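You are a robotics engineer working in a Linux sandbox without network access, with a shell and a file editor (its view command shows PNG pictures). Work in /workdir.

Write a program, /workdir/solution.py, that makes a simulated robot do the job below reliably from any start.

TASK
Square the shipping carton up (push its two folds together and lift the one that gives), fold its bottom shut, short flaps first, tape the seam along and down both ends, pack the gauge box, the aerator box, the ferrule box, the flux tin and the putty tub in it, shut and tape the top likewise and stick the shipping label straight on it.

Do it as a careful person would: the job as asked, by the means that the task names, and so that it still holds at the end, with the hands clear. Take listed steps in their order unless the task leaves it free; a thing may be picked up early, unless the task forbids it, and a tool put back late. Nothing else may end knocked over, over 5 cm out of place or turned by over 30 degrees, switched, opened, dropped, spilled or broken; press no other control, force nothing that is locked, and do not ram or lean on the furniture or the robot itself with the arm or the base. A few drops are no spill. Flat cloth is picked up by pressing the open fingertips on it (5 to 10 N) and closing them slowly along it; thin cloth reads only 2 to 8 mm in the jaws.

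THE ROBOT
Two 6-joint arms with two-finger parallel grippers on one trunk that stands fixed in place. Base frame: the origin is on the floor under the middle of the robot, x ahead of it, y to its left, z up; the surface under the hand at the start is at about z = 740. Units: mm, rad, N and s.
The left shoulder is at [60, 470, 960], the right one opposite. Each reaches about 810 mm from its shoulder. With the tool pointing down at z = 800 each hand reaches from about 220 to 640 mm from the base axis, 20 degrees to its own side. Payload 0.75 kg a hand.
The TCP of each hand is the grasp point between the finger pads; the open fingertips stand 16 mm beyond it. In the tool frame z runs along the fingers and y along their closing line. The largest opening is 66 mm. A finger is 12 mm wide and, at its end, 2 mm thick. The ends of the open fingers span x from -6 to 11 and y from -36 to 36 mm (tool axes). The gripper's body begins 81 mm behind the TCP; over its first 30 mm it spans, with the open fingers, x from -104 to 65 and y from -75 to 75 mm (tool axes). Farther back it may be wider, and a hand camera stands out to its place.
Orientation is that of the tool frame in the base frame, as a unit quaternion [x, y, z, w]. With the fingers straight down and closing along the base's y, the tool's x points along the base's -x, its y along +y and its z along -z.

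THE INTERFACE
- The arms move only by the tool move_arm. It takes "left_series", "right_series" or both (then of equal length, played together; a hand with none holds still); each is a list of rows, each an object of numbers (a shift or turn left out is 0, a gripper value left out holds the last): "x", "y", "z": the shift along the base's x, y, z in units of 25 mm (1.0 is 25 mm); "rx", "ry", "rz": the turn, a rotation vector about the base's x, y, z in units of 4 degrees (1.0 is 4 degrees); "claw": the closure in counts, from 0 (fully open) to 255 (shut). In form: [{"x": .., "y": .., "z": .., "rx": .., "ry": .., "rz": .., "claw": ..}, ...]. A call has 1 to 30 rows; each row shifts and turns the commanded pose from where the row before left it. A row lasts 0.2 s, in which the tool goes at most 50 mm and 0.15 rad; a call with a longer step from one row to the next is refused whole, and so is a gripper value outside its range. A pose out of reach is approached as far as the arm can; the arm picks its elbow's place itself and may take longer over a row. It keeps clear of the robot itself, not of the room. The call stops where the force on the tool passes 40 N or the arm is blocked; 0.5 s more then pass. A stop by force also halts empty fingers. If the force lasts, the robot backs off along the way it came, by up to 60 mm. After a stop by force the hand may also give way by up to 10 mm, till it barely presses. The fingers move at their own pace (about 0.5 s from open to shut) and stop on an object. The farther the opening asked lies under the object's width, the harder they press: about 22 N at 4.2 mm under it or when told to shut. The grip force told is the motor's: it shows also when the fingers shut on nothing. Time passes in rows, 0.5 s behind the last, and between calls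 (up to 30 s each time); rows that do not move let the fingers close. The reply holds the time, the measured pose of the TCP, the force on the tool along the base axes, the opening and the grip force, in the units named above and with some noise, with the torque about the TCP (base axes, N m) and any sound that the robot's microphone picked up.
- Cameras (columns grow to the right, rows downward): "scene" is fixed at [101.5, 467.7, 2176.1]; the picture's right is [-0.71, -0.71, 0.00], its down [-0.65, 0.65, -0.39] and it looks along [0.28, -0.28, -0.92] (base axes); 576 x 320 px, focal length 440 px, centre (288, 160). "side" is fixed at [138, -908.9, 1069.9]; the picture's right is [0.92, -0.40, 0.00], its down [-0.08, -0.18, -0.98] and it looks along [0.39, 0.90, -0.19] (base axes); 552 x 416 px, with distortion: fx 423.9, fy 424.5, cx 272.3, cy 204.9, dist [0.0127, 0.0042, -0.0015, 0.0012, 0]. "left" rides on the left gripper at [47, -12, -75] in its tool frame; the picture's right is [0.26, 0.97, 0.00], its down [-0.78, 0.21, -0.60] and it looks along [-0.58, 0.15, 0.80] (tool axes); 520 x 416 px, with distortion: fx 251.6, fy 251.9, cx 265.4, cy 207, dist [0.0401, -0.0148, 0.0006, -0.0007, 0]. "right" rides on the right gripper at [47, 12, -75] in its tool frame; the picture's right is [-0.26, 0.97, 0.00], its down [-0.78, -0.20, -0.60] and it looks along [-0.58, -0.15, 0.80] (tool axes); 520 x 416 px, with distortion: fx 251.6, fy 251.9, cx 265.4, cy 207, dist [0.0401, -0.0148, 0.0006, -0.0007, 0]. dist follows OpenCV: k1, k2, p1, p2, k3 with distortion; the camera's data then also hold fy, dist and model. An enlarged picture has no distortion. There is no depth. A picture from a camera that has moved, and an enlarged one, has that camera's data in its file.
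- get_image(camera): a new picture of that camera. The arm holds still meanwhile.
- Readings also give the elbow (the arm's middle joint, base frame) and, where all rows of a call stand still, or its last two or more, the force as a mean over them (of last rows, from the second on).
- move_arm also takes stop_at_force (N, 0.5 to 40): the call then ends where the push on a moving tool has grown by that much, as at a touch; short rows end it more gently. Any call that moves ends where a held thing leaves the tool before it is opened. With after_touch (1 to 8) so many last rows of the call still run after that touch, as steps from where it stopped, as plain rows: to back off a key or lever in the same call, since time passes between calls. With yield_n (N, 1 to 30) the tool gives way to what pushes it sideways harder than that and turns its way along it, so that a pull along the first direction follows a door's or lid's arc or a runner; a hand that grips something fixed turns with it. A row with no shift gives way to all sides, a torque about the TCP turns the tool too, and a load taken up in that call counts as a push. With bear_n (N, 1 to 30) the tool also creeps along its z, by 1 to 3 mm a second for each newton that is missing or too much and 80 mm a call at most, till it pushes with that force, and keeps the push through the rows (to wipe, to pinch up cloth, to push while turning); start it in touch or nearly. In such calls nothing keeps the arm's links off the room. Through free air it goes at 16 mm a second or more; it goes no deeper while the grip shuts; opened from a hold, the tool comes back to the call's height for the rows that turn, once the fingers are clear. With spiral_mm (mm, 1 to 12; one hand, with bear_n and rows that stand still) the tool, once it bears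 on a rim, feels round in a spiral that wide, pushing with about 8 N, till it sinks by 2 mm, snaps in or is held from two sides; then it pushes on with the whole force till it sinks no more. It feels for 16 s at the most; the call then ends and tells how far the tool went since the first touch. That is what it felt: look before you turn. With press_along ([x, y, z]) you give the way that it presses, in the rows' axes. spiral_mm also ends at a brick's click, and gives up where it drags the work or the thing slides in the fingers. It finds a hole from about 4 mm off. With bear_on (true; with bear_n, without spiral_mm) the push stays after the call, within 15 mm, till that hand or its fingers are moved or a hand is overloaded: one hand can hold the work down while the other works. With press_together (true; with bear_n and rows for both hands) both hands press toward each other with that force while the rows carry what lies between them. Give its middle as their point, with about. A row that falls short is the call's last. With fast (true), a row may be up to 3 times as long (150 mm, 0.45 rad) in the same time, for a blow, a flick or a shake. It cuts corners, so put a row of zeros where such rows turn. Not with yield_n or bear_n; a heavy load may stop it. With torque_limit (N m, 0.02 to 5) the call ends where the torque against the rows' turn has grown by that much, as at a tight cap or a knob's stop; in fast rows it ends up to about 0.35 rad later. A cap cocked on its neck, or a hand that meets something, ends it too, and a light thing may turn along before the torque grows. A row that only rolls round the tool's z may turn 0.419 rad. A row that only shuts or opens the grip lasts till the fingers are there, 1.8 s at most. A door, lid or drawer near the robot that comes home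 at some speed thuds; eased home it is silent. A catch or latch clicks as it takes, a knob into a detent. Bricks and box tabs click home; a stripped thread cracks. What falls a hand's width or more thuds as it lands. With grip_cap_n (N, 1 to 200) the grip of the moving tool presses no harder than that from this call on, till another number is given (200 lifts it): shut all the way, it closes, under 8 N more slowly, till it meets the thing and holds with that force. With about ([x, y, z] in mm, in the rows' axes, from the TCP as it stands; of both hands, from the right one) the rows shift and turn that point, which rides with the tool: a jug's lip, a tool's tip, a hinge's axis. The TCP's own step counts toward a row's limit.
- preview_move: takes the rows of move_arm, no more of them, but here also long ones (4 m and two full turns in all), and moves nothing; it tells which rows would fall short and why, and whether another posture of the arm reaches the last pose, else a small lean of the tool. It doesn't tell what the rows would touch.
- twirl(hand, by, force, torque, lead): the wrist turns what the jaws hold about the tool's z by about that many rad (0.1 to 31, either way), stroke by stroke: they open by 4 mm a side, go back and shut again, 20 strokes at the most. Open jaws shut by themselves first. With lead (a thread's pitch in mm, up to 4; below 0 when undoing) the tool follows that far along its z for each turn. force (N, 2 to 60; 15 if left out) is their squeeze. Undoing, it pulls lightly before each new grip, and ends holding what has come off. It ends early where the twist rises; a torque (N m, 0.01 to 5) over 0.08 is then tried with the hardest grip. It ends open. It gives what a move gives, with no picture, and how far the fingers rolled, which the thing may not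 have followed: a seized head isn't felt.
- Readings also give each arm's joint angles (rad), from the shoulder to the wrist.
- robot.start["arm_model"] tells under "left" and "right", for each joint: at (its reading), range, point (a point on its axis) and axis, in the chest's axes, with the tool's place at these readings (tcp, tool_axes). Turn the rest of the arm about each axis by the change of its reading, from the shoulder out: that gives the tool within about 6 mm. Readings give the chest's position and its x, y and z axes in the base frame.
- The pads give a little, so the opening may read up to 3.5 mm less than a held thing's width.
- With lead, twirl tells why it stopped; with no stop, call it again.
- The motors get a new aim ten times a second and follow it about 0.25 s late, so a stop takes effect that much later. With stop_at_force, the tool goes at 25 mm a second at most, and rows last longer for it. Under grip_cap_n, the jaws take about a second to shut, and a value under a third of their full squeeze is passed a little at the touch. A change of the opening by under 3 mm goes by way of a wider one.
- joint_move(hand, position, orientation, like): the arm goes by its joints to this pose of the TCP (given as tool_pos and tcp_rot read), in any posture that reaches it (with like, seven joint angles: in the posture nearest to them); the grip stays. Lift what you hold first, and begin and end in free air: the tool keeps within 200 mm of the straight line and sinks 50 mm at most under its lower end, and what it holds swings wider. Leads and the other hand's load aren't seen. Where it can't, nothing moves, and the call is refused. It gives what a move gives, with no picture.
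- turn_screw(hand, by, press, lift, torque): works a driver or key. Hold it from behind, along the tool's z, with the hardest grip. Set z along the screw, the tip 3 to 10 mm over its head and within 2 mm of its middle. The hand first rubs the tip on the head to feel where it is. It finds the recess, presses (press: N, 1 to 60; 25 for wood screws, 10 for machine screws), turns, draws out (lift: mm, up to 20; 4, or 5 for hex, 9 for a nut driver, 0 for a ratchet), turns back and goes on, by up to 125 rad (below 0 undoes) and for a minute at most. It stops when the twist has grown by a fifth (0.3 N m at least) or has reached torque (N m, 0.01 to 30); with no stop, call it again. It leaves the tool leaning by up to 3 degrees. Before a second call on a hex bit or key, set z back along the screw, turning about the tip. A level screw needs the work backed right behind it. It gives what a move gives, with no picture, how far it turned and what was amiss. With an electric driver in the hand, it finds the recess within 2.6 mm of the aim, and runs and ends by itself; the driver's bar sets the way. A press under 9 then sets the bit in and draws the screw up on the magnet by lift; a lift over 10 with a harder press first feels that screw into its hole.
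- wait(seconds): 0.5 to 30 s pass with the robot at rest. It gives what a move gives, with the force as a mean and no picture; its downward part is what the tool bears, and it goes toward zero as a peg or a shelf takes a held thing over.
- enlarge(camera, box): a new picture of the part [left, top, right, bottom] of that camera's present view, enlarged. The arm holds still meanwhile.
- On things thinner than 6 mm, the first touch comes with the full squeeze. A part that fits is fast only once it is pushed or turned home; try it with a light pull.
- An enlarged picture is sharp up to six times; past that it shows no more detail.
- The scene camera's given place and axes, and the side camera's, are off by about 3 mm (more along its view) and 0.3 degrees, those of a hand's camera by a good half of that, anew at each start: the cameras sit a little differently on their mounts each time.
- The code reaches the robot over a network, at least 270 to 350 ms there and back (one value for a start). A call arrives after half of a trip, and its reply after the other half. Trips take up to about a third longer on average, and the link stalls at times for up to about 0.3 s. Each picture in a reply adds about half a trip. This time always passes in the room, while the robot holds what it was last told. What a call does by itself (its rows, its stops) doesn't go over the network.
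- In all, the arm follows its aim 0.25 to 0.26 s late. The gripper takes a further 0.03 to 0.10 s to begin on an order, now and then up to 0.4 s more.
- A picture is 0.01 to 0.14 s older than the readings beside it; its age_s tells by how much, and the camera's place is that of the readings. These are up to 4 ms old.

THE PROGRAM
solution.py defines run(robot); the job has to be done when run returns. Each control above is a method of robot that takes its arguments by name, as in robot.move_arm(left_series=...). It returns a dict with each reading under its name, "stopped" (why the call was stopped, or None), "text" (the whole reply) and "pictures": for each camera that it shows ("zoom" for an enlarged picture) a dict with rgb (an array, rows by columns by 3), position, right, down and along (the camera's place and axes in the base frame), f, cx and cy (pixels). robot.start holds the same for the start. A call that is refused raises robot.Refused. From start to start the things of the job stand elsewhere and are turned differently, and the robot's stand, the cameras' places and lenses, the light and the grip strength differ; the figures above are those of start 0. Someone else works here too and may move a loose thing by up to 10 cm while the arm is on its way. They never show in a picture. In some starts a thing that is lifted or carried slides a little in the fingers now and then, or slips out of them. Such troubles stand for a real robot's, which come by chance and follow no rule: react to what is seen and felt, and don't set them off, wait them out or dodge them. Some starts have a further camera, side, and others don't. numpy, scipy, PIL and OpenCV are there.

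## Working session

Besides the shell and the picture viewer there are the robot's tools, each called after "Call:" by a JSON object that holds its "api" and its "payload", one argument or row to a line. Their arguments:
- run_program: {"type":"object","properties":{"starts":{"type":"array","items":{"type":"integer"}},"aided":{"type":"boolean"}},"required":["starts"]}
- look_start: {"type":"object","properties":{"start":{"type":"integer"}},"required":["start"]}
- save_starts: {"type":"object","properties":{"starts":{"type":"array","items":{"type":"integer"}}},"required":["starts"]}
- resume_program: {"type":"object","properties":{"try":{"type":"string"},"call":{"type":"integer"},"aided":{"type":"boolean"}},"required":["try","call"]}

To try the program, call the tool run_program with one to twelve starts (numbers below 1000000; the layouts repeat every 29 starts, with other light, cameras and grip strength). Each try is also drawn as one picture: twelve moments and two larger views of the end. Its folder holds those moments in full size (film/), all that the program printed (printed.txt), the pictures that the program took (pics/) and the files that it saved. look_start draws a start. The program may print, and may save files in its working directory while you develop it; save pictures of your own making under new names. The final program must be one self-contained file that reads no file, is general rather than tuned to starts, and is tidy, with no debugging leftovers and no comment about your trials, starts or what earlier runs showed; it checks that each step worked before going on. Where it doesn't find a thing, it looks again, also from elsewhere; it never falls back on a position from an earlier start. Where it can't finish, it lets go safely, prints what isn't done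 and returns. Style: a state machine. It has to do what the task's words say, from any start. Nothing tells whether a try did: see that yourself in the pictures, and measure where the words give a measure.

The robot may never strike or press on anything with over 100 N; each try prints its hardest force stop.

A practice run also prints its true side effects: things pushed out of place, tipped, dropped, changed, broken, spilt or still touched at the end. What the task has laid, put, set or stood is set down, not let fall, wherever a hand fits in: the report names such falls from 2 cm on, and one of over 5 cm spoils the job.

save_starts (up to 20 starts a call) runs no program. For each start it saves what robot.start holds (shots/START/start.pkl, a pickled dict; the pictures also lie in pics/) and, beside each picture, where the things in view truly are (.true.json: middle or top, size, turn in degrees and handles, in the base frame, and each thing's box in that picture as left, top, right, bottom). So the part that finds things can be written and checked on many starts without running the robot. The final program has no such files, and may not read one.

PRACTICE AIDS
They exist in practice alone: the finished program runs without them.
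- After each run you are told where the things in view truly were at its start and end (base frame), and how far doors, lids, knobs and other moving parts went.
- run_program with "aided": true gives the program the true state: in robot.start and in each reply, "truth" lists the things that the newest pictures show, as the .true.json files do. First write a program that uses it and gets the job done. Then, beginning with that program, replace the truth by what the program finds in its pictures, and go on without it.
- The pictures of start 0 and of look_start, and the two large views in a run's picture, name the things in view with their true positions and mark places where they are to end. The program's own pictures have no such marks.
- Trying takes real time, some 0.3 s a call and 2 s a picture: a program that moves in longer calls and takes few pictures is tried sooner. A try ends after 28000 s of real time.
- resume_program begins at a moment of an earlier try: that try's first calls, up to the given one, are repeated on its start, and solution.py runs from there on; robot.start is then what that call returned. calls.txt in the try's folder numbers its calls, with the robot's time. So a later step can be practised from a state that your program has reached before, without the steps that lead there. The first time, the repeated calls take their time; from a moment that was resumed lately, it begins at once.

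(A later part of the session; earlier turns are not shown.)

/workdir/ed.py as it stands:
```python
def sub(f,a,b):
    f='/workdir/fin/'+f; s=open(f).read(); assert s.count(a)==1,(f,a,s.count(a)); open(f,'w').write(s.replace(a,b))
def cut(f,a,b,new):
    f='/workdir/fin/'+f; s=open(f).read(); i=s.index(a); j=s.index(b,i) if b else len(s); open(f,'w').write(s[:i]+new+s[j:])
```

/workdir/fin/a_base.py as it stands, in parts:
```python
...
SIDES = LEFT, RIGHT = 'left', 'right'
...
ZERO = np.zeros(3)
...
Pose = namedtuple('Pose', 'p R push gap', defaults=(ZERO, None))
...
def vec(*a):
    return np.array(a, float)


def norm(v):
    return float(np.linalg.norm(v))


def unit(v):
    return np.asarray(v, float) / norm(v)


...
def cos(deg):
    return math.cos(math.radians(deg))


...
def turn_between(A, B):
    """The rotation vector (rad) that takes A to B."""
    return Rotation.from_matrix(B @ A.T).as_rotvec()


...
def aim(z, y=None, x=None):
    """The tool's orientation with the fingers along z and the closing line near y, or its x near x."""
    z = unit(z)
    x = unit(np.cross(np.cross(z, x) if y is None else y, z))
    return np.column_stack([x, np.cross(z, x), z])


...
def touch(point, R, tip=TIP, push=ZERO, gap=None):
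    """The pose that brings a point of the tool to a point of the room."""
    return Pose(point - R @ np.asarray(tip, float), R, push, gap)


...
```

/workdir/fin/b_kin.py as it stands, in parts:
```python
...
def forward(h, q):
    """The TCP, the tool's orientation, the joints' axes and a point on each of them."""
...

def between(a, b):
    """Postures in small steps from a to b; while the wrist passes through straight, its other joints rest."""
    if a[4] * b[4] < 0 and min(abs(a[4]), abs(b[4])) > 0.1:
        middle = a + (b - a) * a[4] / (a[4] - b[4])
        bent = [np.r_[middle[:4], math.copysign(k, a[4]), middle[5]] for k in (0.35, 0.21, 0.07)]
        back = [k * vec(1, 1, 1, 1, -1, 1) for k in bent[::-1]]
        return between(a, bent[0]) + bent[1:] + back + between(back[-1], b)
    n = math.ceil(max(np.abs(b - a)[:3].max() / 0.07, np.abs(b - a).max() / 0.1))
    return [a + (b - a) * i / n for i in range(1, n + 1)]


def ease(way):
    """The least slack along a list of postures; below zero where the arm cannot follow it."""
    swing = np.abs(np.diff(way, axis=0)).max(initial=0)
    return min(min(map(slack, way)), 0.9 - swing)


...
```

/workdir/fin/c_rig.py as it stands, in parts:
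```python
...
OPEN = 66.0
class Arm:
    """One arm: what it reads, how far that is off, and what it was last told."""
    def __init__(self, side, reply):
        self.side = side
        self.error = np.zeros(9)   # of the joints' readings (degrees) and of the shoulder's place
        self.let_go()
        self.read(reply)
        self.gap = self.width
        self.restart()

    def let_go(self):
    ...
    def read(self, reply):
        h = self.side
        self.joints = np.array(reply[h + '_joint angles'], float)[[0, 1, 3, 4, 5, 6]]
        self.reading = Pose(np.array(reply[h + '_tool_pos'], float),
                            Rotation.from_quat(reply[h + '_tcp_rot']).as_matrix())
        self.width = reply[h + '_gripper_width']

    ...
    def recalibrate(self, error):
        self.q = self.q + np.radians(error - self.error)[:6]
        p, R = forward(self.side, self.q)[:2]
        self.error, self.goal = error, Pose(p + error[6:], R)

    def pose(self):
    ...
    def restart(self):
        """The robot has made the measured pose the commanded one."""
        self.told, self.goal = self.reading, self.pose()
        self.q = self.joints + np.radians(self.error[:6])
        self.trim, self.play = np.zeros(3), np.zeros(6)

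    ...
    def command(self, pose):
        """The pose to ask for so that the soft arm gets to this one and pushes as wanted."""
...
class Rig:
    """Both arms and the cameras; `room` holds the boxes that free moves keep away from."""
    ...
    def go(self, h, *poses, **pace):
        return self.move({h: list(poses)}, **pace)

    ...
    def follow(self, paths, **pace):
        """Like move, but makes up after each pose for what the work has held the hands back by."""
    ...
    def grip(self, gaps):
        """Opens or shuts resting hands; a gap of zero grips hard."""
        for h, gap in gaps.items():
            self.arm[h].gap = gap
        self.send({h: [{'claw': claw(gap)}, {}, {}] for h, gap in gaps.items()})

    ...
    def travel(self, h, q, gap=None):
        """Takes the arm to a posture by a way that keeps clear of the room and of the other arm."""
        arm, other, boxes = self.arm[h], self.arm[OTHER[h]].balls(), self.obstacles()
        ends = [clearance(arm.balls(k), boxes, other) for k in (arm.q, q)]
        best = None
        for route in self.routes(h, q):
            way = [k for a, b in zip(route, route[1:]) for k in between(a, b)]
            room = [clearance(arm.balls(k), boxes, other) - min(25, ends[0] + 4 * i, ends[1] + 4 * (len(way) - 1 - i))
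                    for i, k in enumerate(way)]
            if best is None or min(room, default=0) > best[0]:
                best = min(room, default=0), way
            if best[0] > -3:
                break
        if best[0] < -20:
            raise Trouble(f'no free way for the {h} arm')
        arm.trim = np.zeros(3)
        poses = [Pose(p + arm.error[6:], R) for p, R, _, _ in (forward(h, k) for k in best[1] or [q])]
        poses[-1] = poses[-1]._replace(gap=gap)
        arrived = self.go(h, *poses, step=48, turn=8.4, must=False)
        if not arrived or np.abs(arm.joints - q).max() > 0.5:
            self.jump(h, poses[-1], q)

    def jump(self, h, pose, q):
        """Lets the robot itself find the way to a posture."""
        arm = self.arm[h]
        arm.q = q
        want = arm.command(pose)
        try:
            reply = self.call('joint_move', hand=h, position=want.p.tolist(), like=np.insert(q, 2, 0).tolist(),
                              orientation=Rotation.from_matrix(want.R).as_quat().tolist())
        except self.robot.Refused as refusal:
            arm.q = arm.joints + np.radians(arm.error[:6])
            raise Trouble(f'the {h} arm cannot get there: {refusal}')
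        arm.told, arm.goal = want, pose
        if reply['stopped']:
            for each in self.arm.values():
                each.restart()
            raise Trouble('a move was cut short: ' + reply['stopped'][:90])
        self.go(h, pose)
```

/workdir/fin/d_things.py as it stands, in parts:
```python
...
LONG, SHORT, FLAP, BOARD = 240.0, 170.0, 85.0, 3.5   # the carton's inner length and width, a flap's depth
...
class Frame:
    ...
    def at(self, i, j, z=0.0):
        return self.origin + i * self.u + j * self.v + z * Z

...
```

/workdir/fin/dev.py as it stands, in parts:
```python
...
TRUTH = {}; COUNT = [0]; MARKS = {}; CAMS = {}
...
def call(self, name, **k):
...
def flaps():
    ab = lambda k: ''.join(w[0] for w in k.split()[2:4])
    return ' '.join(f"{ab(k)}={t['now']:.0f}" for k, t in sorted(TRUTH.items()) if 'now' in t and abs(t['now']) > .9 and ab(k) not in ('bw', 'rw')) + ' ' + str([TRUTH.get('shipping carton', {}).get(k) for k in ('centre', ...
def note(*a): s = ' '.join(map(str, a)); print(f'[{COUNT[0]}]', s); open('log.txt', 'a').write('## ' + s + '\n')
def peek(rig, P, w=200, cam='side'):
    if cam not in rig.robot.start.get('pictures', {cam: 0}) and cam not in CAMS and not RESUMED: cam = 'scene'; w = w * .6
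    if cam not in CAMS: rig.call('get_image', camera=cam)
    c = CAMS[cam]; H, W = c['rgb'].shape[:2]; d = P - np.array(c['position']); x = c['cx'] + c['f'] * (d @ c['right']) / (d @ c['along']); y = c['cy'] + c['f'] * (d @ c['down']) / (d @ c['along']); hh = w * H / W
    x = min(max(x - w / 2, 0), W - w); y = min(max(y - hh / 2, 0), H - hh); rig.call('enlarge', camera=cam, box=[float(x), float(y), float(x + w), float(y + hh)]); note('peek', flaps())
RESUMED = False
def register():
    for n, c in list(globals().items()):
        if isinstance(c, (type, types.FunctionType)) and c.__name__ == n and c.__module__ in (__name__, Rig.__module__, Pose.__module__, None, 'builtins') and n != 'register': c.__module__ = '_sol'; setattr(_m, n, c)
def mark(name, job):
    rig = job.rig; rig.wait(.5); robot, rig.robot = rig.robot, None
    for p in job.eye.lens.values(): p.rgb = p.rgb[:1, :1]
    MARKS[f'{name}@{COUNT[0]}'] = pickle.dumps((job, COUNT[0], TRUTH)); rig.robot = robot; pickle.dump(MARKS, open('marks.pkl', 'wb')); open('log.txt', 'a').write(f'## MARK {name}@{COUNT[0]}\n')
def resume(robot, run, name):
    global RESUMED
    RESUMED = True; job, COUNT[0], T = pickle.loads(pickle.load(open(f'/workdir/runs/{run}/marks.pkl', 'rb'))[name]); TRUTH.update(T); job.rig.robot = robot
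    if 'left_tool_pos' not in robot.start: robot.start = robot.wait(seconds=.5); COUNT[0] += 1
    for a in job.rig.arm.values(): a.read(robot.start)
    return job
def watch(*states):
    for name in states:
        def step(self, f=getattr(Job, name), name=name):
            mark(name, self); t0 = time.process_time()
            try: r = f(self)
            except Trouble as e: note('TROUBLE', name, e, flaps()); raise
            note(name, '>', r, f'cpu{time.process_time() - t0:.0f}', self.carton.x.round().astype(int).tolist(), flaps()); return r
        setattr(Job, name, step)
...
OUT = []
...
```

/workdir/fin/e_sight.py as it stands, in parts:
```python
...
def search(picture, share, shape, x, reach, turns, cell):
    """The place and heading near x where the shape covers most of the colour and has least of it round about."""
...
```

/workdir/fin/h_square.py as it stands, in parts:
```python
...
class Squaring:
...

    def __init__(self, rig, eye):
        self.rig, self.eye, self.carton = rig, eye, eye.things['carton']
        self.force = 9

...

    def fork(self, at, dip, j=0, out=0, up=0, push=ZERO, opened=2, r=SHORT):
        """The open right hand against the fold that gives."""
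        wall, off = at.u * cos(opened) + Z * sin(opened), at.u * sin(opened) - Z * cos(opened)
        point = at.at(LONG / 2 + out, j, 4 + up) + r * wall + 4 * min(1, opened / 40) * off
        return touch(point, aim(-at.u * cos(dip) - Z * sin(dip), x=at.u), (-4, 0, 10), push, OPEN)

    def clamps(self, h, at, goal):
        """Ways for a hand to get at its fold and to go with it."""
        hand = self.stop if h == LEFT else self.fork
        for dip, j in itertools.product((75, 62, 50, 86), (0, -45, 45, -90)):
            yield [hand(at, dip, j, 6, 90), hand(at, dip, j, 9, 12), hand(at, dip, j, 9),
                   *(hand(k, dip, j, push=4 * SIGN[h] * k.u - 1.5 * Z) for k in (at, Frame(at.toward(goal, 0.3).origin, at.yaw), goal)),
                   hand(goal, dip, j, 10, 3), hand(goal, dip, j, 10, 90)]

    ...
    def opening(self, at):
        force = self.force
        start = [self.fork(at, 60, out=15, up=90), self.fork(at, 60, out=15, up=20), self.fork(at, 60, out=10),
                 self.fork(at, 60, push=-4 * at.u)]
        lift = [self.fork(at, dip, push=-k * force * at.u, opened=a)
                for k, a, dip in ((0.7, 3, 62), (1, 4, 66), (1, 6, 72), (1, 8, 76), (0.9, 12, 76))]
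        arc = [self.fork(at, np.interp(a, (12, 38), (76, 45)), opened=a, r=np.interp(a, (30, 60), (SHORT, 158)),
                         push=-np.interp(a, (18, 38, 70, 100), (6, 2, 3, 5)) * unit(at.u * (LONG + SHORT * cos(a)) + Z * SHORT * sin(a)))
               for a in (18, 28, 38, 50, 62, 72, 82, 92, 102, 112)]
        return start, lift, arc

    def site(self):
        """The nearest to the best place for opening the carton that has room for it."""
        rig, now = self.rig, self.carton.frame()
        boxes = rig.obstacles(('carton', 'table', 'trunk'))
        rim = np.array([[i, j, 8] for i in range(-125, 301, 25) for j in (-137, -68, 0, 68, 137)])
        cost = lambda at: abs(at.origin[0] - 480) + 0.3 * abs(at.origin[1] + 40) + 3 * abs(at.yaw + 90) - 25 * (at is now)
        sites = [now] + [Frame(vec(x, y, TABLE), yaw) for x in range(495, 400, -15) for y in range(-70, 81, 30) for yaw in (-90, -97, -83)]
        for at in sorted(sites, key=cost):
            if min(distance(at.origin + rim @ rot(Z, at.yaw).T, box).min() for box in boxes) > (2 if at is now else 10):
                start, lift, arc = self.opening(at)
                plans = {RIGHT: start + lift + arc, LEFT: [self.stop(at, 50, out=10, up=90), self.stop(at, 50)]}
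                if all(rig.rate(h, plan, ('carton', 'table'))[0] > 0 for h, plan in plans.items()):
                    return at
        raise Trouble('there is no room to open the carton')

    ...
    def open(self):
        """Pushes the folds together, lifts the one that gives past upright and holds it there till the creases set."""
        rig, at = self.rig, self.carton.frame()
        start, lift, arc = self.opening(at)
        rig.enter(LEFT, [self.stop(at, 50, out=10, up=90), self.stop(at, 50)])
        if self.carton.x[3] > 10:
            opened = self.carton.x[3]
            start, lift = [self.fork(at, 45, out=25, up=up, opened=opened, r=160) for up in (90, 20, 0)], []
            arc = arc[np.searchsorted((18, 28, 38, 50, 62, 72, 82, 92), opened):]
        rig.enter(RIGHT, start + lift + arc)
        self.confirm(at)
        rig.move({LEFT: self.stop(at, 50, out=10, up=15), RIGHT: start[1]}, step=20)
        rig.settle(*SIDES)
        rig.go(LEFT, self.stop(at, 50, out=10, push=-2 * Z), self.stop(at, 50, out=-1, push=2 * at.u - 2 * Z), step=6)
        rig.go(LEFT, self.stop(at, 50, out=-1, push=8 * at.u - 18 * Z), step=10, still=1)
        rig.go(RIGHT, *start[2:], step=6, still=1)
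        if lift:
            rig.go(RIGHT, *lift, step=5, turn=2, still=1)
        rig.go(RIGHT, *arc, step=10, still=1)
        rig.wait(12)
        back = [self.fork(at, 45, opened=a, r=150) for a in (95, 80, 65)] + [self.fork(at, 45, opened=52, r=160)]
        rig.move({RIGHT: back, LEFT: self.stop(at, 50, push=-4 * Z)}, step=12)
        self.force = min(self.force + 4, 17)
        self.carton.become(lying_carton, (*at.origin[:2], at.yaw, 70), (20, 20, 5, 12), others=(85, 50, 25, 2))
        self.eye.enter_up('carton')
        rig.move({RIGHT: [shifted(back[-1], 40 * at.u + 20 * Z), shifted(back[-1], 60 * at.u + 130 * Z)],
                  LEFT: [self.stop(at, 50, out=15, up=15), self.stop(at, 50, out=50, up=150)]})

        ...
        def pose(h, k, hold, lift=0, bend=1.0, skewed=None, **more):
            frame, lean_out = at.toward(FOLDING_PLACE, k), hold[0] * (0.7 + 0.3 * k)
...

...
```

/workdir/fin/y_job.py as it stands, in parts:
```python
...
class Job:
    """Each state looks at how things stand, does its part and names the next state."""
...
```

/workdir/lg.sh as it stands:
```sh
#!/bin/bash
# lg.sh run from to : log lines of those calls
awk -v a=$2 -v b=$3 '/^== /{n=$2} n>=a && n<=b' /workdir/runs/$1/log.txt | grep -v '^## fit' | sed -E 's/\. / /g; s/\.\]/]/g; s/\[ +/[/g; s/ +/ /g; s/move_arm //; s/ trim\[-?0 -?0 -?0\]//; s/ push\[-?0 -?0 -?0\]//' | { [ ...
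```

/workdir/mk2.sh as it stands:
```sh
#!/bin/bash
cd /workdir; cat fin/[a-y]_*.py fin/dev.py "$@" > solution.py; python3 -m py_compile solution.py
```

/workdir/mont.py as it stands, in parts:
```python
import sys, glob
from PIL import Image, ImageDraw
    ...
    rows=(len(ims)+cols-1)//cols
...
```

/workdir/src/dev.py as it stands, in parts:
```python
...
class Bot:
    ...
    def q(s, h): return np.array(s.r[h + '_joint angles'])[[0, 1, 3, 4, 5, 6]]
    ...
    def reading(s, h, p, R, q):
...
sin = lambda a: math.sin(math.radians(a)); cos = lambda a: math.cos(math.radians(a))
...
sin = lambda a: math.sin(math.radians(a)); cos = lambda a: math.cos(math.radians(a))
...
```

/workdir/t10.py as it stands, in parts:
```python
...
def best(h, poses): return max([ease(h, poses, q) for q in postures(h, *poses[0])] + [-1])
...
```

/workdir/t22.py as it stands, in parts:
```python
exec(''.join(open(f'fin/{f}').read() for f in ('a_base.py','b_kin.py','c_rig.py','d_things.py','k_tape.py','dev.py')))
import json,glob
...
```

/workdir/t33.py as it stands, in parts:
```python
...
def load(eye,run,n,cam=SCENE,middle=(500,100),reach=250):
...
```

View /workdir/runs/047_start6/film.png

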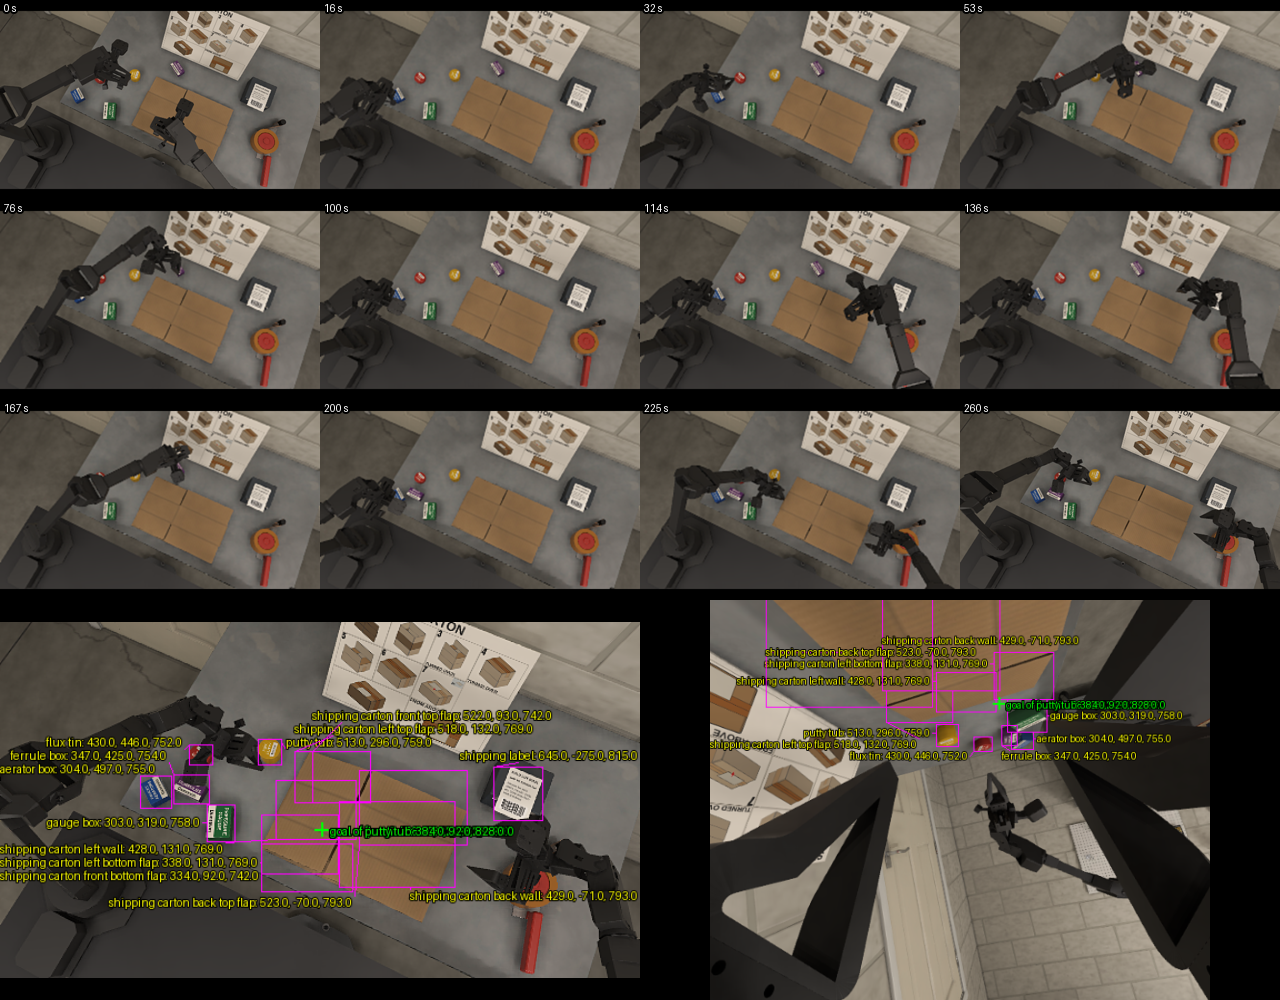

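```bash
cd /workdir && python3 - <<'E'
from ed import *
cut('b_kin.py',"def between(a, b):","def ease(way):",'''def between(a, b):
    """Postures in small steps from a to b, but for one long step in which the wrist passes through straight."""
    if a[4] * b[4] < 0:
        middle = a + (b - a) * a[4] / (a[4] - b[4])
        before, after = (np.r_[middle[:4], math.copysign(0.35, k[4]), middle[5]] for k in (a, b))
        return between(a, before) + [after] + between(after, b)
    n = math.ceil(max(np.abs(b - a)[:3].max() / 0.07, np.abs(b - a).max() / 0.1))
    return [a + (b - a) * i / n for i in range(1, n + 1)]


''')
cut('c_rig.py',"        arm.trim = np.zeros(3)\n        poses","    def jump",'''        arm.trim = np.zeros(3)
        for bent_up, way in itertools.groupby(best[1] or [q], key=lambda k: k[4] > 0):
            way = list(way)
            if bent_up != (arm.q[4] > 0):
                self.jump(h, way[0])
            if not self.go(h, *map(arm.pose_in, way), step=48, turn=8.4, must=False) or np.abs(arm.joints - way[-1]).max() > 0.5:
                self.jump(h, way[-1])
        if gap is not None and abs(gap - arm.gap) > 3:
            self.grip({h: gap})

''')
sub('c_rig.py',"""    def jump(self, h, pose, q):
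        \"\"\"Lets the robot itself find the way to a posture.\"\"\"
        arm = self.arm[h]
        arm.q = q
""","""    def jump(self, h, q):
        \"\"\"Lets the robot itself find the way to a posture.\"\"\"
        arm = self.arm[h]
        arm.q, pose = q, arm.pose_in(q)
""")
sub('c_rig.py',"""reply['stopped'][:90])
        self.go(h, pose)
""","""reply['stopped'][:90])
""")
sub('c_rig.py',"""        p, R = forward(self.side, self.q)[:2]
        self.error, self.goal = error, Pose(p + error[6:], R)
""","""        self.error = error
        self.goal = self.pose_in(self.q)

    def pose_in(self, q):
        p, R = forward(self.side, q)[:2]
        return Pose(p + self.error[6:], R)
""")
sub('c_rig.py',"        self.gap = self.width\n        self.restart()","        self.restart()")
sub('c_rig.py',"        self.told, self.goal = self.reading, self.pose()\n","        self.told, self.goal, self.gap = self.reading, self.pose(), self.width\n")
cut('h_square.py',"    def fork(","    def clamps",'''    def fork(self, at, dip, j=0, out=0, up=0, push=ZERO, opened=2):
        """The open right hand against the fold that gives; as that rises, the fingertips go in under it."""
        toward = lambda a: at.u * cos(a) + Z * sin(a)
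        fold = at.at(LONG / 2 + out, j, 4 + up) + SHORT * toward(opened)
        point = fold - np.interp(opened, (8, 38), (6, 32)) * toward(max(dip + 19, opened))
        return touch(point, aim(-toward(dip), x=at.u), (-4, 0, 16), push, OPEN)

''')
sub('h_square.py',", opened=a, r=np.interp(a, (30, 60), (SHORT, 158)),",", opened=a,")
sub('h_square.py',"out=25, up=up, opened=opened, r=160)","out=35, up=up, opened=opened)")
sub('h_square.py',"[self.fork(at, 45, opened=a, r=150) for a in (95, 80, 65)] + [self.fork(at, 45, opened=52, r=160)]","[self.fork(at, 45, opened=a) for a in (95, 80, 65, 52)]")
cut('dev.py',"def resume(robot","def watch",'''def resume(robot):
    import glob, re
    global RESUMED
    if 't' not in robot.start or robot.start['t'] < 1: return Job(robot), 'survey'
    for f in sorted(glob.glob('/workdir/runs/*/log.txt'))[::-1]:
        for m in re.finditer(r'wait t([\\d.]+)\\n## MARK (\\S+)', open(f).read()):
            if abs(float(m[1]) - robot.start['t']) < 6:
                job, n, T = pickle.loads(pickle.load(open(f.replace('log.txt', 'marks.pkl'), 'rb'))[m[2]])
                off = max(norm(a.reading.p - robot.start[h + '_tool_pos']) for h, a in job.rig.arm.items()) + 5 * abs(float(m[1]) - robot.start['t'])
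                FOUND.append((off, f, m[2], job, n, T))
    off, f, name, job, COUNT[0], T = min(FOUND, key=lambda e: e[0]); TRUTH.update(T); job.rig.robot = robot; RESUMED = True; note('resumed', f[14:-8], name, round(off, 1))
    for a in job.rig.arm.values(): a.read(robot.start)
    return job, name.split('@')[0]
FOUND = []
''')
E
cat > exp/full.py <<'E'
register()
watch('survey','calibrate','clear','slide','square','stand','place','fold','tape','turn','splay','pack','carry','label')
def run(robot):
    job, state = resume(robot)
    try: job.run(state)
    except Trouble: pass
    finally: note('; '.join(OUT))
E
./mk2.sh exp/full.py; python3 dry2.py 15; grep MARK runs/047_start0/log.txt
cat > t38.py <<'E'
import re,glob,numpy as np
for f in sorted(glob.glob('runs/047*/log.txt')):
  for h in 'lr':
    M=[np.array(m[1].split(),float)+np.array(m[2].split(),float) for m in re.finditer(r'\n   '+h+r' p\[.*?\] miss\[(.*?)\] r\d trim\[(.*?)\] F\[.*?\] push\[ ?-?0\. +-?0\. +-?0\.\]',open(f).read())]
    M=np.array(M); M=M[np.abs(M).max(1)<30]; print(f,h,len(M),M.mean(0).round(1),M.std(0).round(1))
E
python3 t38.py
```

```text
JUMP square
JUMP stand
JUMP turn
JUMP splay
JUMP carry
JUMP carry
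JUMP label
JUMP label
15 t1060 pu[423, 397] fe[415, 313] site[488, -7, -87] neglsquare negrturn negrcarry negrlabel | square(swingl=-0.10) stand(swingl=-0.10) turn(swingr=-0.10) splay(swingr=-0.10) carry(swingr=-0.10) label(swingr=-0.10)
## MARK survey@1
## MARK calibrate@15
## MARK clear@72
## MARK slide@125
## MARK slide@138
## MARK square@142
runs/047_start0/log.txt l 58 [-1.7  0.4 -7.1] [1.6 1.6 2.2]
runs/047_start0/log.txt r 21 [  1.    0.2 -10.7] [1.6 1.4 1.5]
runs/047_start15/log.txt l 43 [-0.2 -0.4 -6.2] [2.3 1.2 2. ]
runs/047_start15/log.txt r 14 [ -0.1  -0.1 -12.7] [1.8 1.6 1.4]
runs/047_start6/log.txt l 32 [-0.3  1.2 -6.8] [1.6 1.8 2.8]
runs/047_start6/log.txt r 16 [ -0.1  -0.8 -12.2] [1.1 1.1 1.2]
```

```bash
cd /workdir && cat > t39.py <<'E'
from vl import *
for S in (0,15,6):
  st=pickle.load(open(f'shots/{S}/start.pkl','rb'))
  for h in SIDES:
    a=Arm(h,st); c=a.command(a.goal); print(S,h,c.p-a.reading.p,np.degrees(turn_between(a.reading.R,c.R)),a.reading.p)
E
python3 t39.py
```

```text
0 left [ 1.1 -0.7  8.1] [-0.7 -1.2 -0. ] [377.6 295.1 989.2]
0 right [-0.6 -1.  12.3] [ 1.4 -0.7 -0. ] [ 286.2  -29.7 1058.4]
15 left [ 0.1 -0.3  7.6] [-0.9 -1.   0. ] [ 338.6  246.2 1054.4]
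15 right [-0.  -0.8 14.3] [ 1.4 -1.  -0. ] [ 348.1  -51.5 1011.8]
6 left [0.3 0.  8.1] [-0.7 -1.2  0.1] [ 370.9  284.7 1020. ]
6 right [ 0.3 -0.1 14.9] [ 1.6 -0.8 -0. ] [287.3   4.  993.9]
```

Call:
{"api": "resume_program", "payload": {
  "try": "047_start6",
  "call": 98,
  "aided": true
}}

```text
start 6: the program crashed; ended at 197 s after 0 calls; force stops 0; side effects: none; picture: runs/048_start6/film.png
truly, at the start (base frame, mm): shipping carton middle [425.0, 85.0, 742.0], turned -90.0 degrees; gauge box middle [303.0, 319.0, 758.0], turned -156.0 degrees; shipping carton inside top [380.0, 85.0, 828.0], turned -90.0 degrees; aerator box middle [304.0, 497.0, 755.0], turned 56.0 degrees; ferrule box middle [638.0, 124.0, 754.0], turned -123.0 degrees; flux tin middle [430.0, 446.0, 752.0], turned 71.0 degrees; putty tub middle [513.0, 296.0, 759.0], turned 10.0 degrees; shipping label middle [645.0, -275.0, 815.0], turned -90.0 degrees; shipping carton back bottom flap middle [331.0, -85.0, 752.0], turned to 0.0 degrees (shut 90.0, open 0.0); shipping carton front bottom flap middle [331.0, 85.0, 742.0], turned to 0.0 degrees (shut 90.0, open 0.0); shipping carton left bottom flap middle [335.0, 120.0, 749.0], turned to 0.0 degrees (shut 90.0, open 0.0); shipping carton right bottom flap middle [335.0, -120.0, 745.0], turned to -0.0 degrees (shut 90.0, open 0.0); shipping carton back wall middle [425.0, -85.0, 752.0], turned to 178.0 degrees (shut 90.0, open 0.0); shipping carton left wall middle [425.0, 120.0, 749.0], turned to 2.0 degrees (shut 90.0, open 0.0); shipping carton right wall middle [425.0, -120.0, 745.0], turned to 2.0 degrees (shut 90.0, open 0.0); shipping carton back top flap middle [519.0, -85.0, 752.0], turned to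 0.0 degrees (shut 90.0, open 0.0)
truly, at the end (base frame, mm): shipping carton middle [425.0, 85.0, 742.0], turned -90.0 degrees; gauge box middle [303.0, 319.0, 758.0], turned -156.0 degrees; shipping carton inside top [380.0, 85.0, 828.0], turned -90.0 degrees; aerator box middle [304.0, 497.0, 755.0], turned 56.0 degrees; ferrule box middle [347.0, 425.0, 754.0], turned -91.0 degrees; flux tin middle [430.0, 446.0, 752.0], turned 71.0 degrees; putty tub middle [513.0, 296.0, 759.0], turned 10.0 degrees; shipping label middle [645.0, -275.0, 815.0], turned -90.0 degrees; red tape gun middle [444.0, -391.0, 769.0], turned 10.0 degrees; shipping carton left bottom flap middle [335.0, 120.0, 749.0], turned to 0.0 degrees (shut 90.0, open 0.0); shipping carton right bottom flap middle [335.0, -120.0, 745.0], turned to -0.0 degrees (shut 90.0, open 0.0); shipping carton front bottom flap middle [331.0, 85.0, 742.0], turned to 0.0 degrees (shut 90.0, open 0.0); shipping carton back bottom flap middle [331.0, -85.0, 752.0], turned to 0.0 degrees (shut 90.0, open 0.0); shipping carton left wall middle [425.0, 120.0, 749.0], turned to 2.0 degrees (shut 90.0, open 0.0); shipping carton right wall middle [425.0, -120.0, 745.0], turned to 2.0 degrees (shut 90.0, open 0.0)
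truly, parts that move: shipping carton back bottom flap turns from 90 (shut) to 0 (open) degrees: 0 at the start, 0 to 0 on the way, 0 at the end; shipping carton front bottom flap turns from 90 (shut) to 0 (open) degrees: 0 at the start, 0 to 0 on the way, 0 at the end; shipping carton left bottom flap turns from 90 (shut) to 0 (open) degrees: 0 at the start, 0 to 0 on the way, 0 at the end; shipping carton right bottom flap turns from 90 (shut) to 0 (open) degrees: -0 at the start, -0 to -0 on the way, -0 at the end; shipping carton back wall turns from 90 (shut) to 0 (open) degrees: 178 at the start, 178 to 178 on the way, 178 at the end; shipping carton left wall turns from 90 (shut) to 0 (open) degrees: 2 at the start, 2 to 2 on the way, 2 at the end; shipping carton right wall turns from 90 (shut) to 0 (open) degrees: 2 at the start, 2 to 2 on the way, 2 at the end; shipping carton back top flap turns from 90 (shut) to 0 (open) degrees: 0 at the start, 0 to 0 on the way, 0 at the end
Traceback (most recent call last):
  File "solution.py", line 2029, in run
    job, state = resume(robot)
                 ~~~~~~^^^^^^^
  File "solution.py", line 1999, in resume
    off, f, name, job, COUNT[0], T = min(FOUND, key=lambda e: e[0]); TRUTH.update(T); job.rig.robot = robot; RESUMED = True; note('resumed', f[14:-8], name, round(off, 1))
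                                     ~~~^^^^^^^^^^^^^^^^^^^^^^^^^^^
ValueError: min() iterable argument is empty
```

```bash
cd /workdir && python3 - <<'E'
from ed import *
sub('c_rig.py',"        self.read(reply)\n        self.restart()\n","        self.read(reply)\n        self.restart()\n        self.told = self.command(self.goal)   # it hangs under its aim from the outset\n")
cut('dev.py',"    for f in sorted(glob","    off, f, name",'''    for run, n in re.findall(r'(\\S+) (\\d+)', open('/workdir/resume.txt').read()):
        f = f'/workdir/runs/{run}/log.txt'; m = re.search(r'wait t([\\d.]+)\\n## MARK (\\w+@' + n + ')\\n', open(f).read())
        job, n, T = pickle.loads(pickle.load(open(f.replace('log.txt', 'marks.pkl'), 'rb'))[m[2]])
        FOUND.append((max(norm(a.reading.p - robot.start[h + '_tool_pos']) for h, a in job.rig.arm.items()) + .05 * abs(float(m[1]) - robot.start['t']), f, m[2], job, n, T))
''')
E
echo "047_start6 98 047_start0 142" > resume.txt; ./mk2.sh exp/full.py
```

```text
(no output)
```

Call:
{"api": "resume_program", "payload": {
  "try": "047_start6",
  "call": 98,
  "aided": true
}}

```text
start 6: the program crashed; ended at 197 s after 0 calls; force stops 0; side effects: none; picture: runs/049_start6/film.png
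truly, at the start (base frame, mm): shipping carton middle [425.0, 85.0, 742.0], turned -90.0 degrees; gauge box middle [303.0, 319.0, 758.0], turned -156.0 degrees; shipping carton inside top [380.0, 85.0, 828.0], turned -90.0 degrees; aerator box middle [304.0, 497.0, 755.0], turned 56.0 degrees; ferrule box middle [638.0, 124.0, 754.0], turned -123.0 degrees; flux tin middle [430.0, 446.0, 752.0], turned 71.0 degrees; putty tub middle [513.0, 296.0, 759.0], turned 10.0 degrees; shipping label middle [645.0, -275.0, 815.0], turned -90.0 degrees; shipping carton back bottom flap middle [331.0, -85.0, 752.0], turned to 0.0 degrees (shut 90.0, open 0.0); shipping carton front bottom flap middle [331.0, 85.0, 742.0], turned to 0.0 degrees (shut 90.0, open 0.0); shipping carton left bottom flap middle [335.0, 120.0, 749.0], turned to 0.0 degrees (shut 90.0, open 0.0); shipping carton right bottom flap middle [335.0, -120.0, 745.0], turned to -0.0 degrees (shut 90.0, open 0.0); shipping carton back wall middle [425.0, -85.0, 752.0], turned to 178.0 degrees (shut 90.0, open 0.0); shipping carton left wall middle [425.0, 120.0, 749.0], turned to 2.0 degrees (shut 90.0, open 0.0); shipping carton right wall middle [425.0, -120.0, 745.0], turned to 2.0 degrees (shut 90.0, open 0.0); shipping carton back top flap middle [519.0, -85.0, 752.0], turned to 0.0 degrees (shut 90.0, open 0.0)
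truly, at the end (base frame, mm): gauge box middle [303.0, 319.0, 758.0], turned -156.0 degrees; shipping carton inside top [380.0, 85.0, 828.0], turned -90.0 degrees; aerator box middle [304.0, 497.0, 755.0], turned 56.0 degrees; ferrule box middle [347.0, 425.0, 754.0], turned -91.0 degrees; flux tin middle [430.0, 446.0, 752.0], turned 71.0 degrees; putty tub middle [513.0, 296.0, 759.0], turned 10.0 degrees; shipping label middle [645.0, -275.0, 815.0], turned -90.0 degrees; red tape gun middle [444.0, -391.0, 769.0], turned 10.0 degrees; shipping carton left bottom flap middle [335.0, 120.0, 749.0], turned to 0.0 degrees (shut 90.0, open 0.0); shipping carton right bottom flap middle [335.0, -120.0, 745.0], turned to -0.0 degrees (shut 90.0, open 0.0); shipping carton front bottom flap middle [331.0, 85.0, 742.0], turned to 0.0 degrees (shut 90.0, open 0.0); shipping carton back bottom flap middle [331.0, -85.0, 752.0], turned to 0.0 degrees (shut 90.0, open 0.0); shipping carton left wall middle [425.0, 120.0, 749.0], turned to 2.0 degrees (shut 90.0, open 0.0); shipping carton right wall middle [425.0, -120.0, 745.0], turned to 2.0 degrees (shut 90.0, open 0.0)
truly, parts that move: shipping carton back bottom flap turns from 90 (shut) to 0 (open) degrees: 0 at the start, 0 to 0 on the way, 0 at the end; shipping carton front bottom flap turns from 90 (shut) to 0 (open) degrees: 0 at the start, 0 to 0 on the way, 0 at the end; shipping carton left bottom flap turns from 90 (shut) to 0 (open) degrees: 0 at the start, 0 to 0 on the way, 0 at the end; shipping carton right bottom flap turns from 90 (shut) to 0 (open) degrees: -0 at the start, -0 to -0 on the way, -0 at the end; shipping carton back wall turns from 90 (shut) to 0 (open) degrees: 178 at the start,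 178 to 178 on the way, 178 at the end; shipping carton left wall turns from 90 (shut) to 0 (open) degrees: 2 at the start, 2 to 2 on the way, 2 at the end; shipping carton right wall turns from 90 (shut) to 0 (open) degrees: 2 at the start, 2 to 2 on the way, 2 at the end; shipping carton back top flap turns from 90 (shut) to 0 (open) degrees: 0 at the start, 0 to 0 on the way, 0 at the end
Traceback (most recent call last):
  File "solution.py", line 2028, in run
    job, state = resume(robot)
                 ~~~~~~^^^^^^^
  File "solution.py", line 1996, in resume
    job, n, T = pickle.loads(pickle.load(open(f.replace('log.txt', 'marks.pkl'), 'rb'))[m[2]])
                                                                                        ~^^^
TypeError: 'NoneType' object is not subscriptable
```

```bash
cd /workdir && grep -B1 'MARK square' runs/047_start6/log.txt | cat -A | head; sed -n 1990,1998p solution.py; grep -B3 'MARK square' runs/047_start0/log.txt | cut -c1-150; cat resume.txt
```

```text
== 98 wait  t202.4$
## MARK square@98$
def resume(robot):
    import glob, re
    global RESUMED
    if 't' not in robot.start or robot.start['t'] < 1: return Job(robot), 'survey'
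    for run, n in re.findall(r'(\S+) (\d+)', open('/workdir/resume.txt').read()):
        f = f'/workdir/runs/{run}/log.txt'; m = re.search(r'wait t([\d.]+)\n## MARK (\w+@' + n + ')\n', open(f).read())
        job, n, T = pickle.loads(pickle.load(open(f.replace('log.txt', 'marks.pkl'), 'rb'))[m[2]])
        FOUND.append((max(norm(a.reading.p - robot.start[h + '_tool_pos']) for h, a in job.rig.arm.items()) + .05 * abs(float(m[1]) - robot.start['t']), f, m[2], job, n, T))
    off, f, name, job, COUNT[0], T = min(FOUND, key=lambda e: e[0]); TRUTH.update(T); job.rig.robot = robot; RESUMED = True; note('resumed', f[14:-8], name, round(off, 1))
## spot carton True [479.2  57.4 -91.5   3.2] true [472.0, 58.0, 742.0] -91.0
## slide > square cpu0 [479, 57, -92, 3] lw=2 [[472.0, 58.0, 742.0], -91.0, 0]
== 142 wait  t300.2
## MARK square@142
047_start6 98 047_start0 142
```

```bash
cd /workdir && sed -i "s/r'wait t(/r'wait +t(/" fin/dev.py && ./mk2.sh exp/full.py && cat > t40.py <<'E'
import pickle,runpy,os
os.chdir('/tmp'); ns=runpy.run_path('/workdir/solution.py')
class R: start=dict(pickle.load(open('/workdir/shots/6/start.pkl','rb')),t=200)
print(ns['resume'](R()))
E
python3 t40.py
```

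```text
[98] resumed 047_start6 square@98 411.4
(<_sol.Job object at 0x7f4e8a1f9a90>, 'square')
```

Call:
{"api": "resume_program", "payload": {
  "try": "047_start6",
  "call": 98,
  "aided": true
}}

```text
start 6: the program ran to its end; ended at 234 s after 15 calls; force stops 0; side effects: sold carton is still touched; picture: runs/050_start6/film.png
truly, at the start (base frame, mm): shipping carton middle [425.0, 85.0, 742.0], turned -90.0 degrees; gauge box middle [303.0, 319.0, 758.0], turned -156.0 degrees; shipping carton inside top [380.0, 85.0, 828.0], turned -90.0 degrees; aerator box middle [304.0, 497.0, 755.0], turned 56.0 degrees; ferrule box middle [638.0, 124.0, 754.0], turned -123.0 degrees; flux tin middle [430.0, 446.0, 752.0], turned 71.0 degrees; putty tub middle [513.0, 296.0, 759.0], turned 10.0 degrees; shipping label middle [645.0, -275.0, 815.0], turned -90.0 degrees; shipping carton back bottom flap middle [331.0, -85.0, 752.0], turned to 0.0 degrees (shut 90.0, open 0.0); shipping carton front bottom flap middle [331.0, 85.0, 742.0], turned to 0.0 degrees (shut 90.0, open 0.0); shipping carton left bottom flap middle [335.0, 120.0, 749.0], turned to 0.0 degrees (shut 90.0, open 0.0); shipping carton right bottom flap middle [335.0, -120.0, 745.0], turned to -0.0 degrees (shut 90.0, open 0.0); shipping carton back wall middle [425.0, -85.0, 752.0], turned to 178.0 degrees (shut 90.0, open 0.0); shipping carton left wall middle [425.0, 120.0, 749.0], turned to 2.0 degrees (shut 90.0, open 0.0); shipping carton right wall middle [425.0, -120.0, 745.0], turned to 2.0 degrees (shut 90.0, open 0.0); shipping carton back top flap middle [519.0, -85.0, 752.0], turned to 0.0 degrees (shut 90.0, open 0.0)
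truly, at the end (base frame, mm): gauge box middle [303.0, 319.0, 758.0], turned -156.0 degrees; shipping carton inside top [398.0, 89.0, 828.0], turned -88.0 degrees; aerator box middle [304.0, 497.0, 755.0], turned 56.0 degrees; ferrule box middle [347.0, 425.0, 754.0], turned -91.0 degrees; flux tin middle [430.0, 446.0, 752.0], turned 71.0 degrees; putty tub middle [513.0, 296.0, 759.0], turned 10.0 degrees; shipping label middle [645.0, -275.0, 815.0], turned -90.0 degrees; shipping carton left wall middle [442.0, 127.0, 754.0], turned to 5.9 degrees (shut 90.0, open 0.0); shipping carton left bottom flap middle [352.0, 123.0, 754.0], turned to 0.0 degrees (shut 90.0, open 0.0); shipping carton right wall middle [450.0, -114.0, 750.0], turned to 5.9 degrees (shut 90.0, open 0.0); shipping carton left top flap middle [532.0, 130.0, 754.0], turned to -0.0 degrees (shut 90.0, open 0.0); shipping carton back wall middle [449.0, -78.0, 763.0], turned to 174.1 degrees (shut 90.0, open 0.0); shipping carton right top flap middle [540.0, -111.0, 750.0], turned to -0.0 degrees (shut 90.0, open 0.0); shipping carton front bottom flap middle [349.0, 88.0, 742.0], turned to 0.4 degrees (shut 90.0, open 0.0); shipping carton right bottom flap middle [360.0, -117.0, 750.0], turned to -0.1 degrees (shut 90.0, open 0.0); shipping carton back top flap middle [543.0, -75.0, 763.0], turned to -0.0 degrees (shut 90.0, open 0.0)
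truly, parts that move: shipping carton back bottom flap turns from 90 (shut) to 0 (open) degrees: 0 at the start, 0 to 0 on the way, 0 at the end; shipping carton front bottom flap turns from 90 (shut) to 0 (open) degrees: 0 at the start, 0 to 0.5 on the way, 0.4 at the end; shipping carton left bottom flap turns from 90 (shut) to 0 (open) degrees: 0 at the start, 0 to 0 on the way, 0 at the end; shipping carton right bottom flap turns from 90 (shut) to 0 (open) degrees: -0 at the start, -0.1 to -0 on the way, -0.1 at the end; shipping carton back wall turns from 90 (shut) to 0 (open) degrees: 178 at the start, 158.8 to 178 on the way, 174.1 at the end; shipping carton left wall turns from 90 (shut) to 0 (open) degrees: 2 at the start, 2 to 21.2 on the way, 5.9 at the end; shipping carton right wall turns from 90 (shut) to 0 (open) degrees: 2 at the start, 2 to 21.2 on the way, 5.9 at the end; shipping carton back top flap turns from 90 (shut) to 0 (open) degrees: 0 at the start, 0 to 0 on the way, -0 at the end
[98] resumed 047_start6 square@98 0.9
[113] TROUBLE square a move was cut short: stopped in row 15 (right hand): the arm was blocked; the commanded pose is now the measure lw=6 [[425.0, 85.0, 742.0], -90.0, 0]
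[113]
```

```bash
cd /workdir; Q=1 ./lg.sh 050_start6 99 115; ls runs/050_start6/film; python3 mont.py 4 0.6 runs/050_start6/film/*0[6-9]*.png runs/050_start6/film/*1[01]*.png
```

```text
99 wait t198.4 |## MARK square@99
100 30 l t205.3 | l p[397 236 898] miss[55 -16 -65] r67 F[-6 2 1] w49.0 q[0.34 0.16 2.01 0.72 0.92 1.84]
101 9 l t208.0 | l p[452 219 839] miss[0 1 -6] r1 F[-7 2 2] w49.0 q[0.3 0.41 1.91 0.94 0.8 2.74]
102 3 l t210.0 | l p[453 219 839] miss[-1 1 -6] r1 F[-5 0 1] w0.0 q[0.3 0.41 1.91 0.94 0.8 2.74]
103 15 r t214.0 | r p[434 -219 842] miss[-0 -1 -13] r1 F[-6 -2 2] w66.0 q[0.36 0.39 1.86 0.71 0.86 -1.7 ]
104 enlarge scene |## spot carton True [433.5 85.6 -90.4 3.2] true [425.0, 85.0, 742.0] -90.0
105 4 lr t216.5 | l p[430 219 763] miss[2 -2 -6] r2 F[1 0 4] w0.0 q[0.32 0.56 2 1.15 0.67 2.47] | r p[431 -221 775] miss[1 -1 -12] r2 F[1 1 3] w66.0 q[0.35 0.53 1.9 0.84 0.72 -1.89]
106 2 lr t217.8 | l p[432 217 756] miss[-0 1 1] r1 trim[2 -2 -6] F[-6 3 4] w0.0 q[0.32 0.58 1.99 1.17 0.66 2.45] | r p[431 -222 760] miss[1 1 2] r2 trim[1 -1 -12] F[-4 -1 3] w66.0 q[0.35 0.57 1.9 0.87 0.7 -1.92]
107 2 r t219.0 | r p[434 -221 763] miss[-2 -0 -0] r2 trim[2 0 -11] F[-3 0 1] w66.0 q[0.35 0.57 1.89 0.86 0.71 -1.91]
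108 6 l t221.1 | l p[431 203 741] miss[0 4 1] r2 trim[2 -2 -6] F[-5 3 3] push[-0 -2 -2] w0.0 q[0.36 0.64 1.96 1.21 0.64 2.43]
109 4 l t222.8 | l p[431 202 740] miss[0 5 2] r2 trim[2 -2 -6] F[-2 8 21] push[-0 -8 -18] w0.0 q[0.36 0.64 1.96 1.21 0.64 2.42]
110 8 r t225.3 | r p[441 -212 746] miss[-9 5 -4] r1 trim[2 0 -11] F[-7 -12 5] push[0 4 0] w66.0 q[0.37 0.62 1.86 0.9 0.67 -1.93]
111 12 r t228.5 | r p[437 -209 768] miss[-5 4 1] r2 trim[2 0 -11] F[-0 -12 -5] push[0 8 0] w66.0 q[0.49 0.57 1.75 0.37 0.76 -1.33]
112 30 r t232.4 | r p[470 -177 848] miss[-37 192 22] r4 trim[2 0 -11] F[2 -2 2] push[0 4 -3] w66.0 q[0.34 0.49 1.8 1.09 0.82 -1.95] | !! stopped in row 15 (right hand): the arm was blocked; the commanded pose is now the measured one
113 2 l t233.6 | l p[435 212 740] miss[-3 -6 2] r1 F[8 2 1] push[-0 -8 -18] w0.0 q[0.34 0.63 1.99 1.25 0.62 2.38] |## TROUBLE square a move was cut short: stopped in row 15 (right hand): the arm was blocked; the commanded pose is now the measure lw=6 [[425.0, 85.0, 742.0], -90.0, 0] |## 
00_195s.png
01_195s.png
02_206s.png
03_206s.png
04_206s.png
05_217s.png
06_217s.png
07_229s.png
08_229s.png
09_229s.png
10_234s.png
11_234s.png
```

```bash
cd /workdir && grep -n "def pt" -A4 src/*.py | head; grep -n "right" runs/016_start15/printed.txt | head -8 | cut -c1-220; python3 - <<'E'
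from ed import *
cut('h_square.py',"        lift = [self.fork(at, dip","    def site",'''        lift = [self.fork(at, dip, push=-k * force * at.u, opened=a) for k, a, dip in ((0.7, 3, 62), (1, 4, 66), (1, 6, 72), (1, 8, 76))]
        arc = [self.fork(at, np.interp(a, (12, 38), (76, 45)), opened=a,
                         push=-force * np.interp(a, (12, 50), (1, 0.6)) * unit(at.u * (LONG + SHORT * cos(a)) + Z * SHORT * sin(a)))
               for a in self.ANGLES]
        return start, lift, arc

''')
sub('h_square.py','''    def __init__(self, rig, eye):
        self.rig, self.eye, self.carton''','''    ANGLES = (12, 18, 25, 33, 42, 52, 64, 76, 88, 100, 112)

    def __init__(self, rig, eye):
        self.rig, self.eye, self.carton''')
sub('h_square.py',"np.searchsorted((18, 28, 38, 50, 62, 72, 82, 92), opened)","np.searchsorted(self.ANGLES[:-1], opened)")
sub('h_square.py',"rig.go(RIGHT, *arc, step=10, still=1)","rig.follow({RIGHT: arc}, step=10)")
sub('h_square.py',"np.interp(opened, (8, 38), (6, 32))","np.interp(opened, (12, 60), (6, 30))")
sub('dev.py',"FOUND = []",'''FOUND = []; TRACE = {}; STATE = ['']
_move = Rig.move
def move(self, paths, *a, **k):
    try: return _move(self, paths, *a, **k)
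    finally:
        t = TRACE.get(STATE[0])
        if t and (len(t) < 3 or any(norm(self.arm[h].goal.push) > 0 for h in paths)): peek(self, vec(*t[0]), t[1])
Rig.move = move''')
sub('dev.py',"mark(name, self); t0","mark(name, self); STATE[0] = name; t0")
sub('dev.py',"rig.call('enlarge', camera=cam, box=[float(x), float(y), float(x + w), float(y + hh)]); note('peek', flaps())","rig.call('enlarge', camera=cam, box=[float(x), float(y), float(x + w), float(y + hh)]); open('log.txt', 'a').write('## ' + flaps() + '\\n')")
sub('dev.py',"    if cam not in rig.robot.start.get('pictures', {cam: 0}) and cam not in CAMS and not RESUMED: cam = 'scene'; w = w * .6\n","    if not HAS_SIDE[0]: cam = 'scene'; w = w * .7\n")
sub('dev.py',"RESUMED = False","RESUMED = False; HAS_SIDE = [False]")
sub('dev.py',"            mark(name, self); STATE","            HAS_SIDE[0] = 'side' in self.eye.lens; mark(name, self); STATE")
E
cat > exp/full.py <<'E'
register()
watch('survey','calibrate','clear','slide','square','stand','place','fold','tape','turn','splay','pack','carry','label')
TRACE['square'] = (430, -20, 820), 300, 'push'
def run(robot):
    job, state = resume(robot)
    try: job.run(state)
    except Trouble: pass
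    finally: note('; '.join(OUT))
E
./mk2.sh exp/full.py; ls runs/047*/pics/000_side.png
```

```text
src/dev.py:162:def pt(p, R, q, F=(0, 0, 0)): return (p - R @ np.array(q, float), R, np.array(F, float))
src/dev.py-163-sin = lambda a: math.sin(math.radians(a)); cos = lambda a: math.cos(math.radians(a))
src/dev.py-164-up = lambda w, d: (w[0] + d * Z, w[1])
src/dev.py-165-
src/dev.py-166-def box(b):
2:enter right 0 [ 0.    0.43  1.58  0.56  1.22 -1.84] 0.19
14:enter right 0 [ 1.04  0.1   2.85 -2.48  1.27  0.36] 0.02
28:MARK upright 45
31:enter right 0 [0.72 0.07 1.6  0.07 1.17 0.76] 0.19
38:enter right 0 [-0.16  0.16  1.6   0.86  1.83 -2.01] 0.23
runs/047_start0/pics/000_side.png
runs/047_start15/pics/000_side.png
runs/047_start6/pics/000_side.png
```

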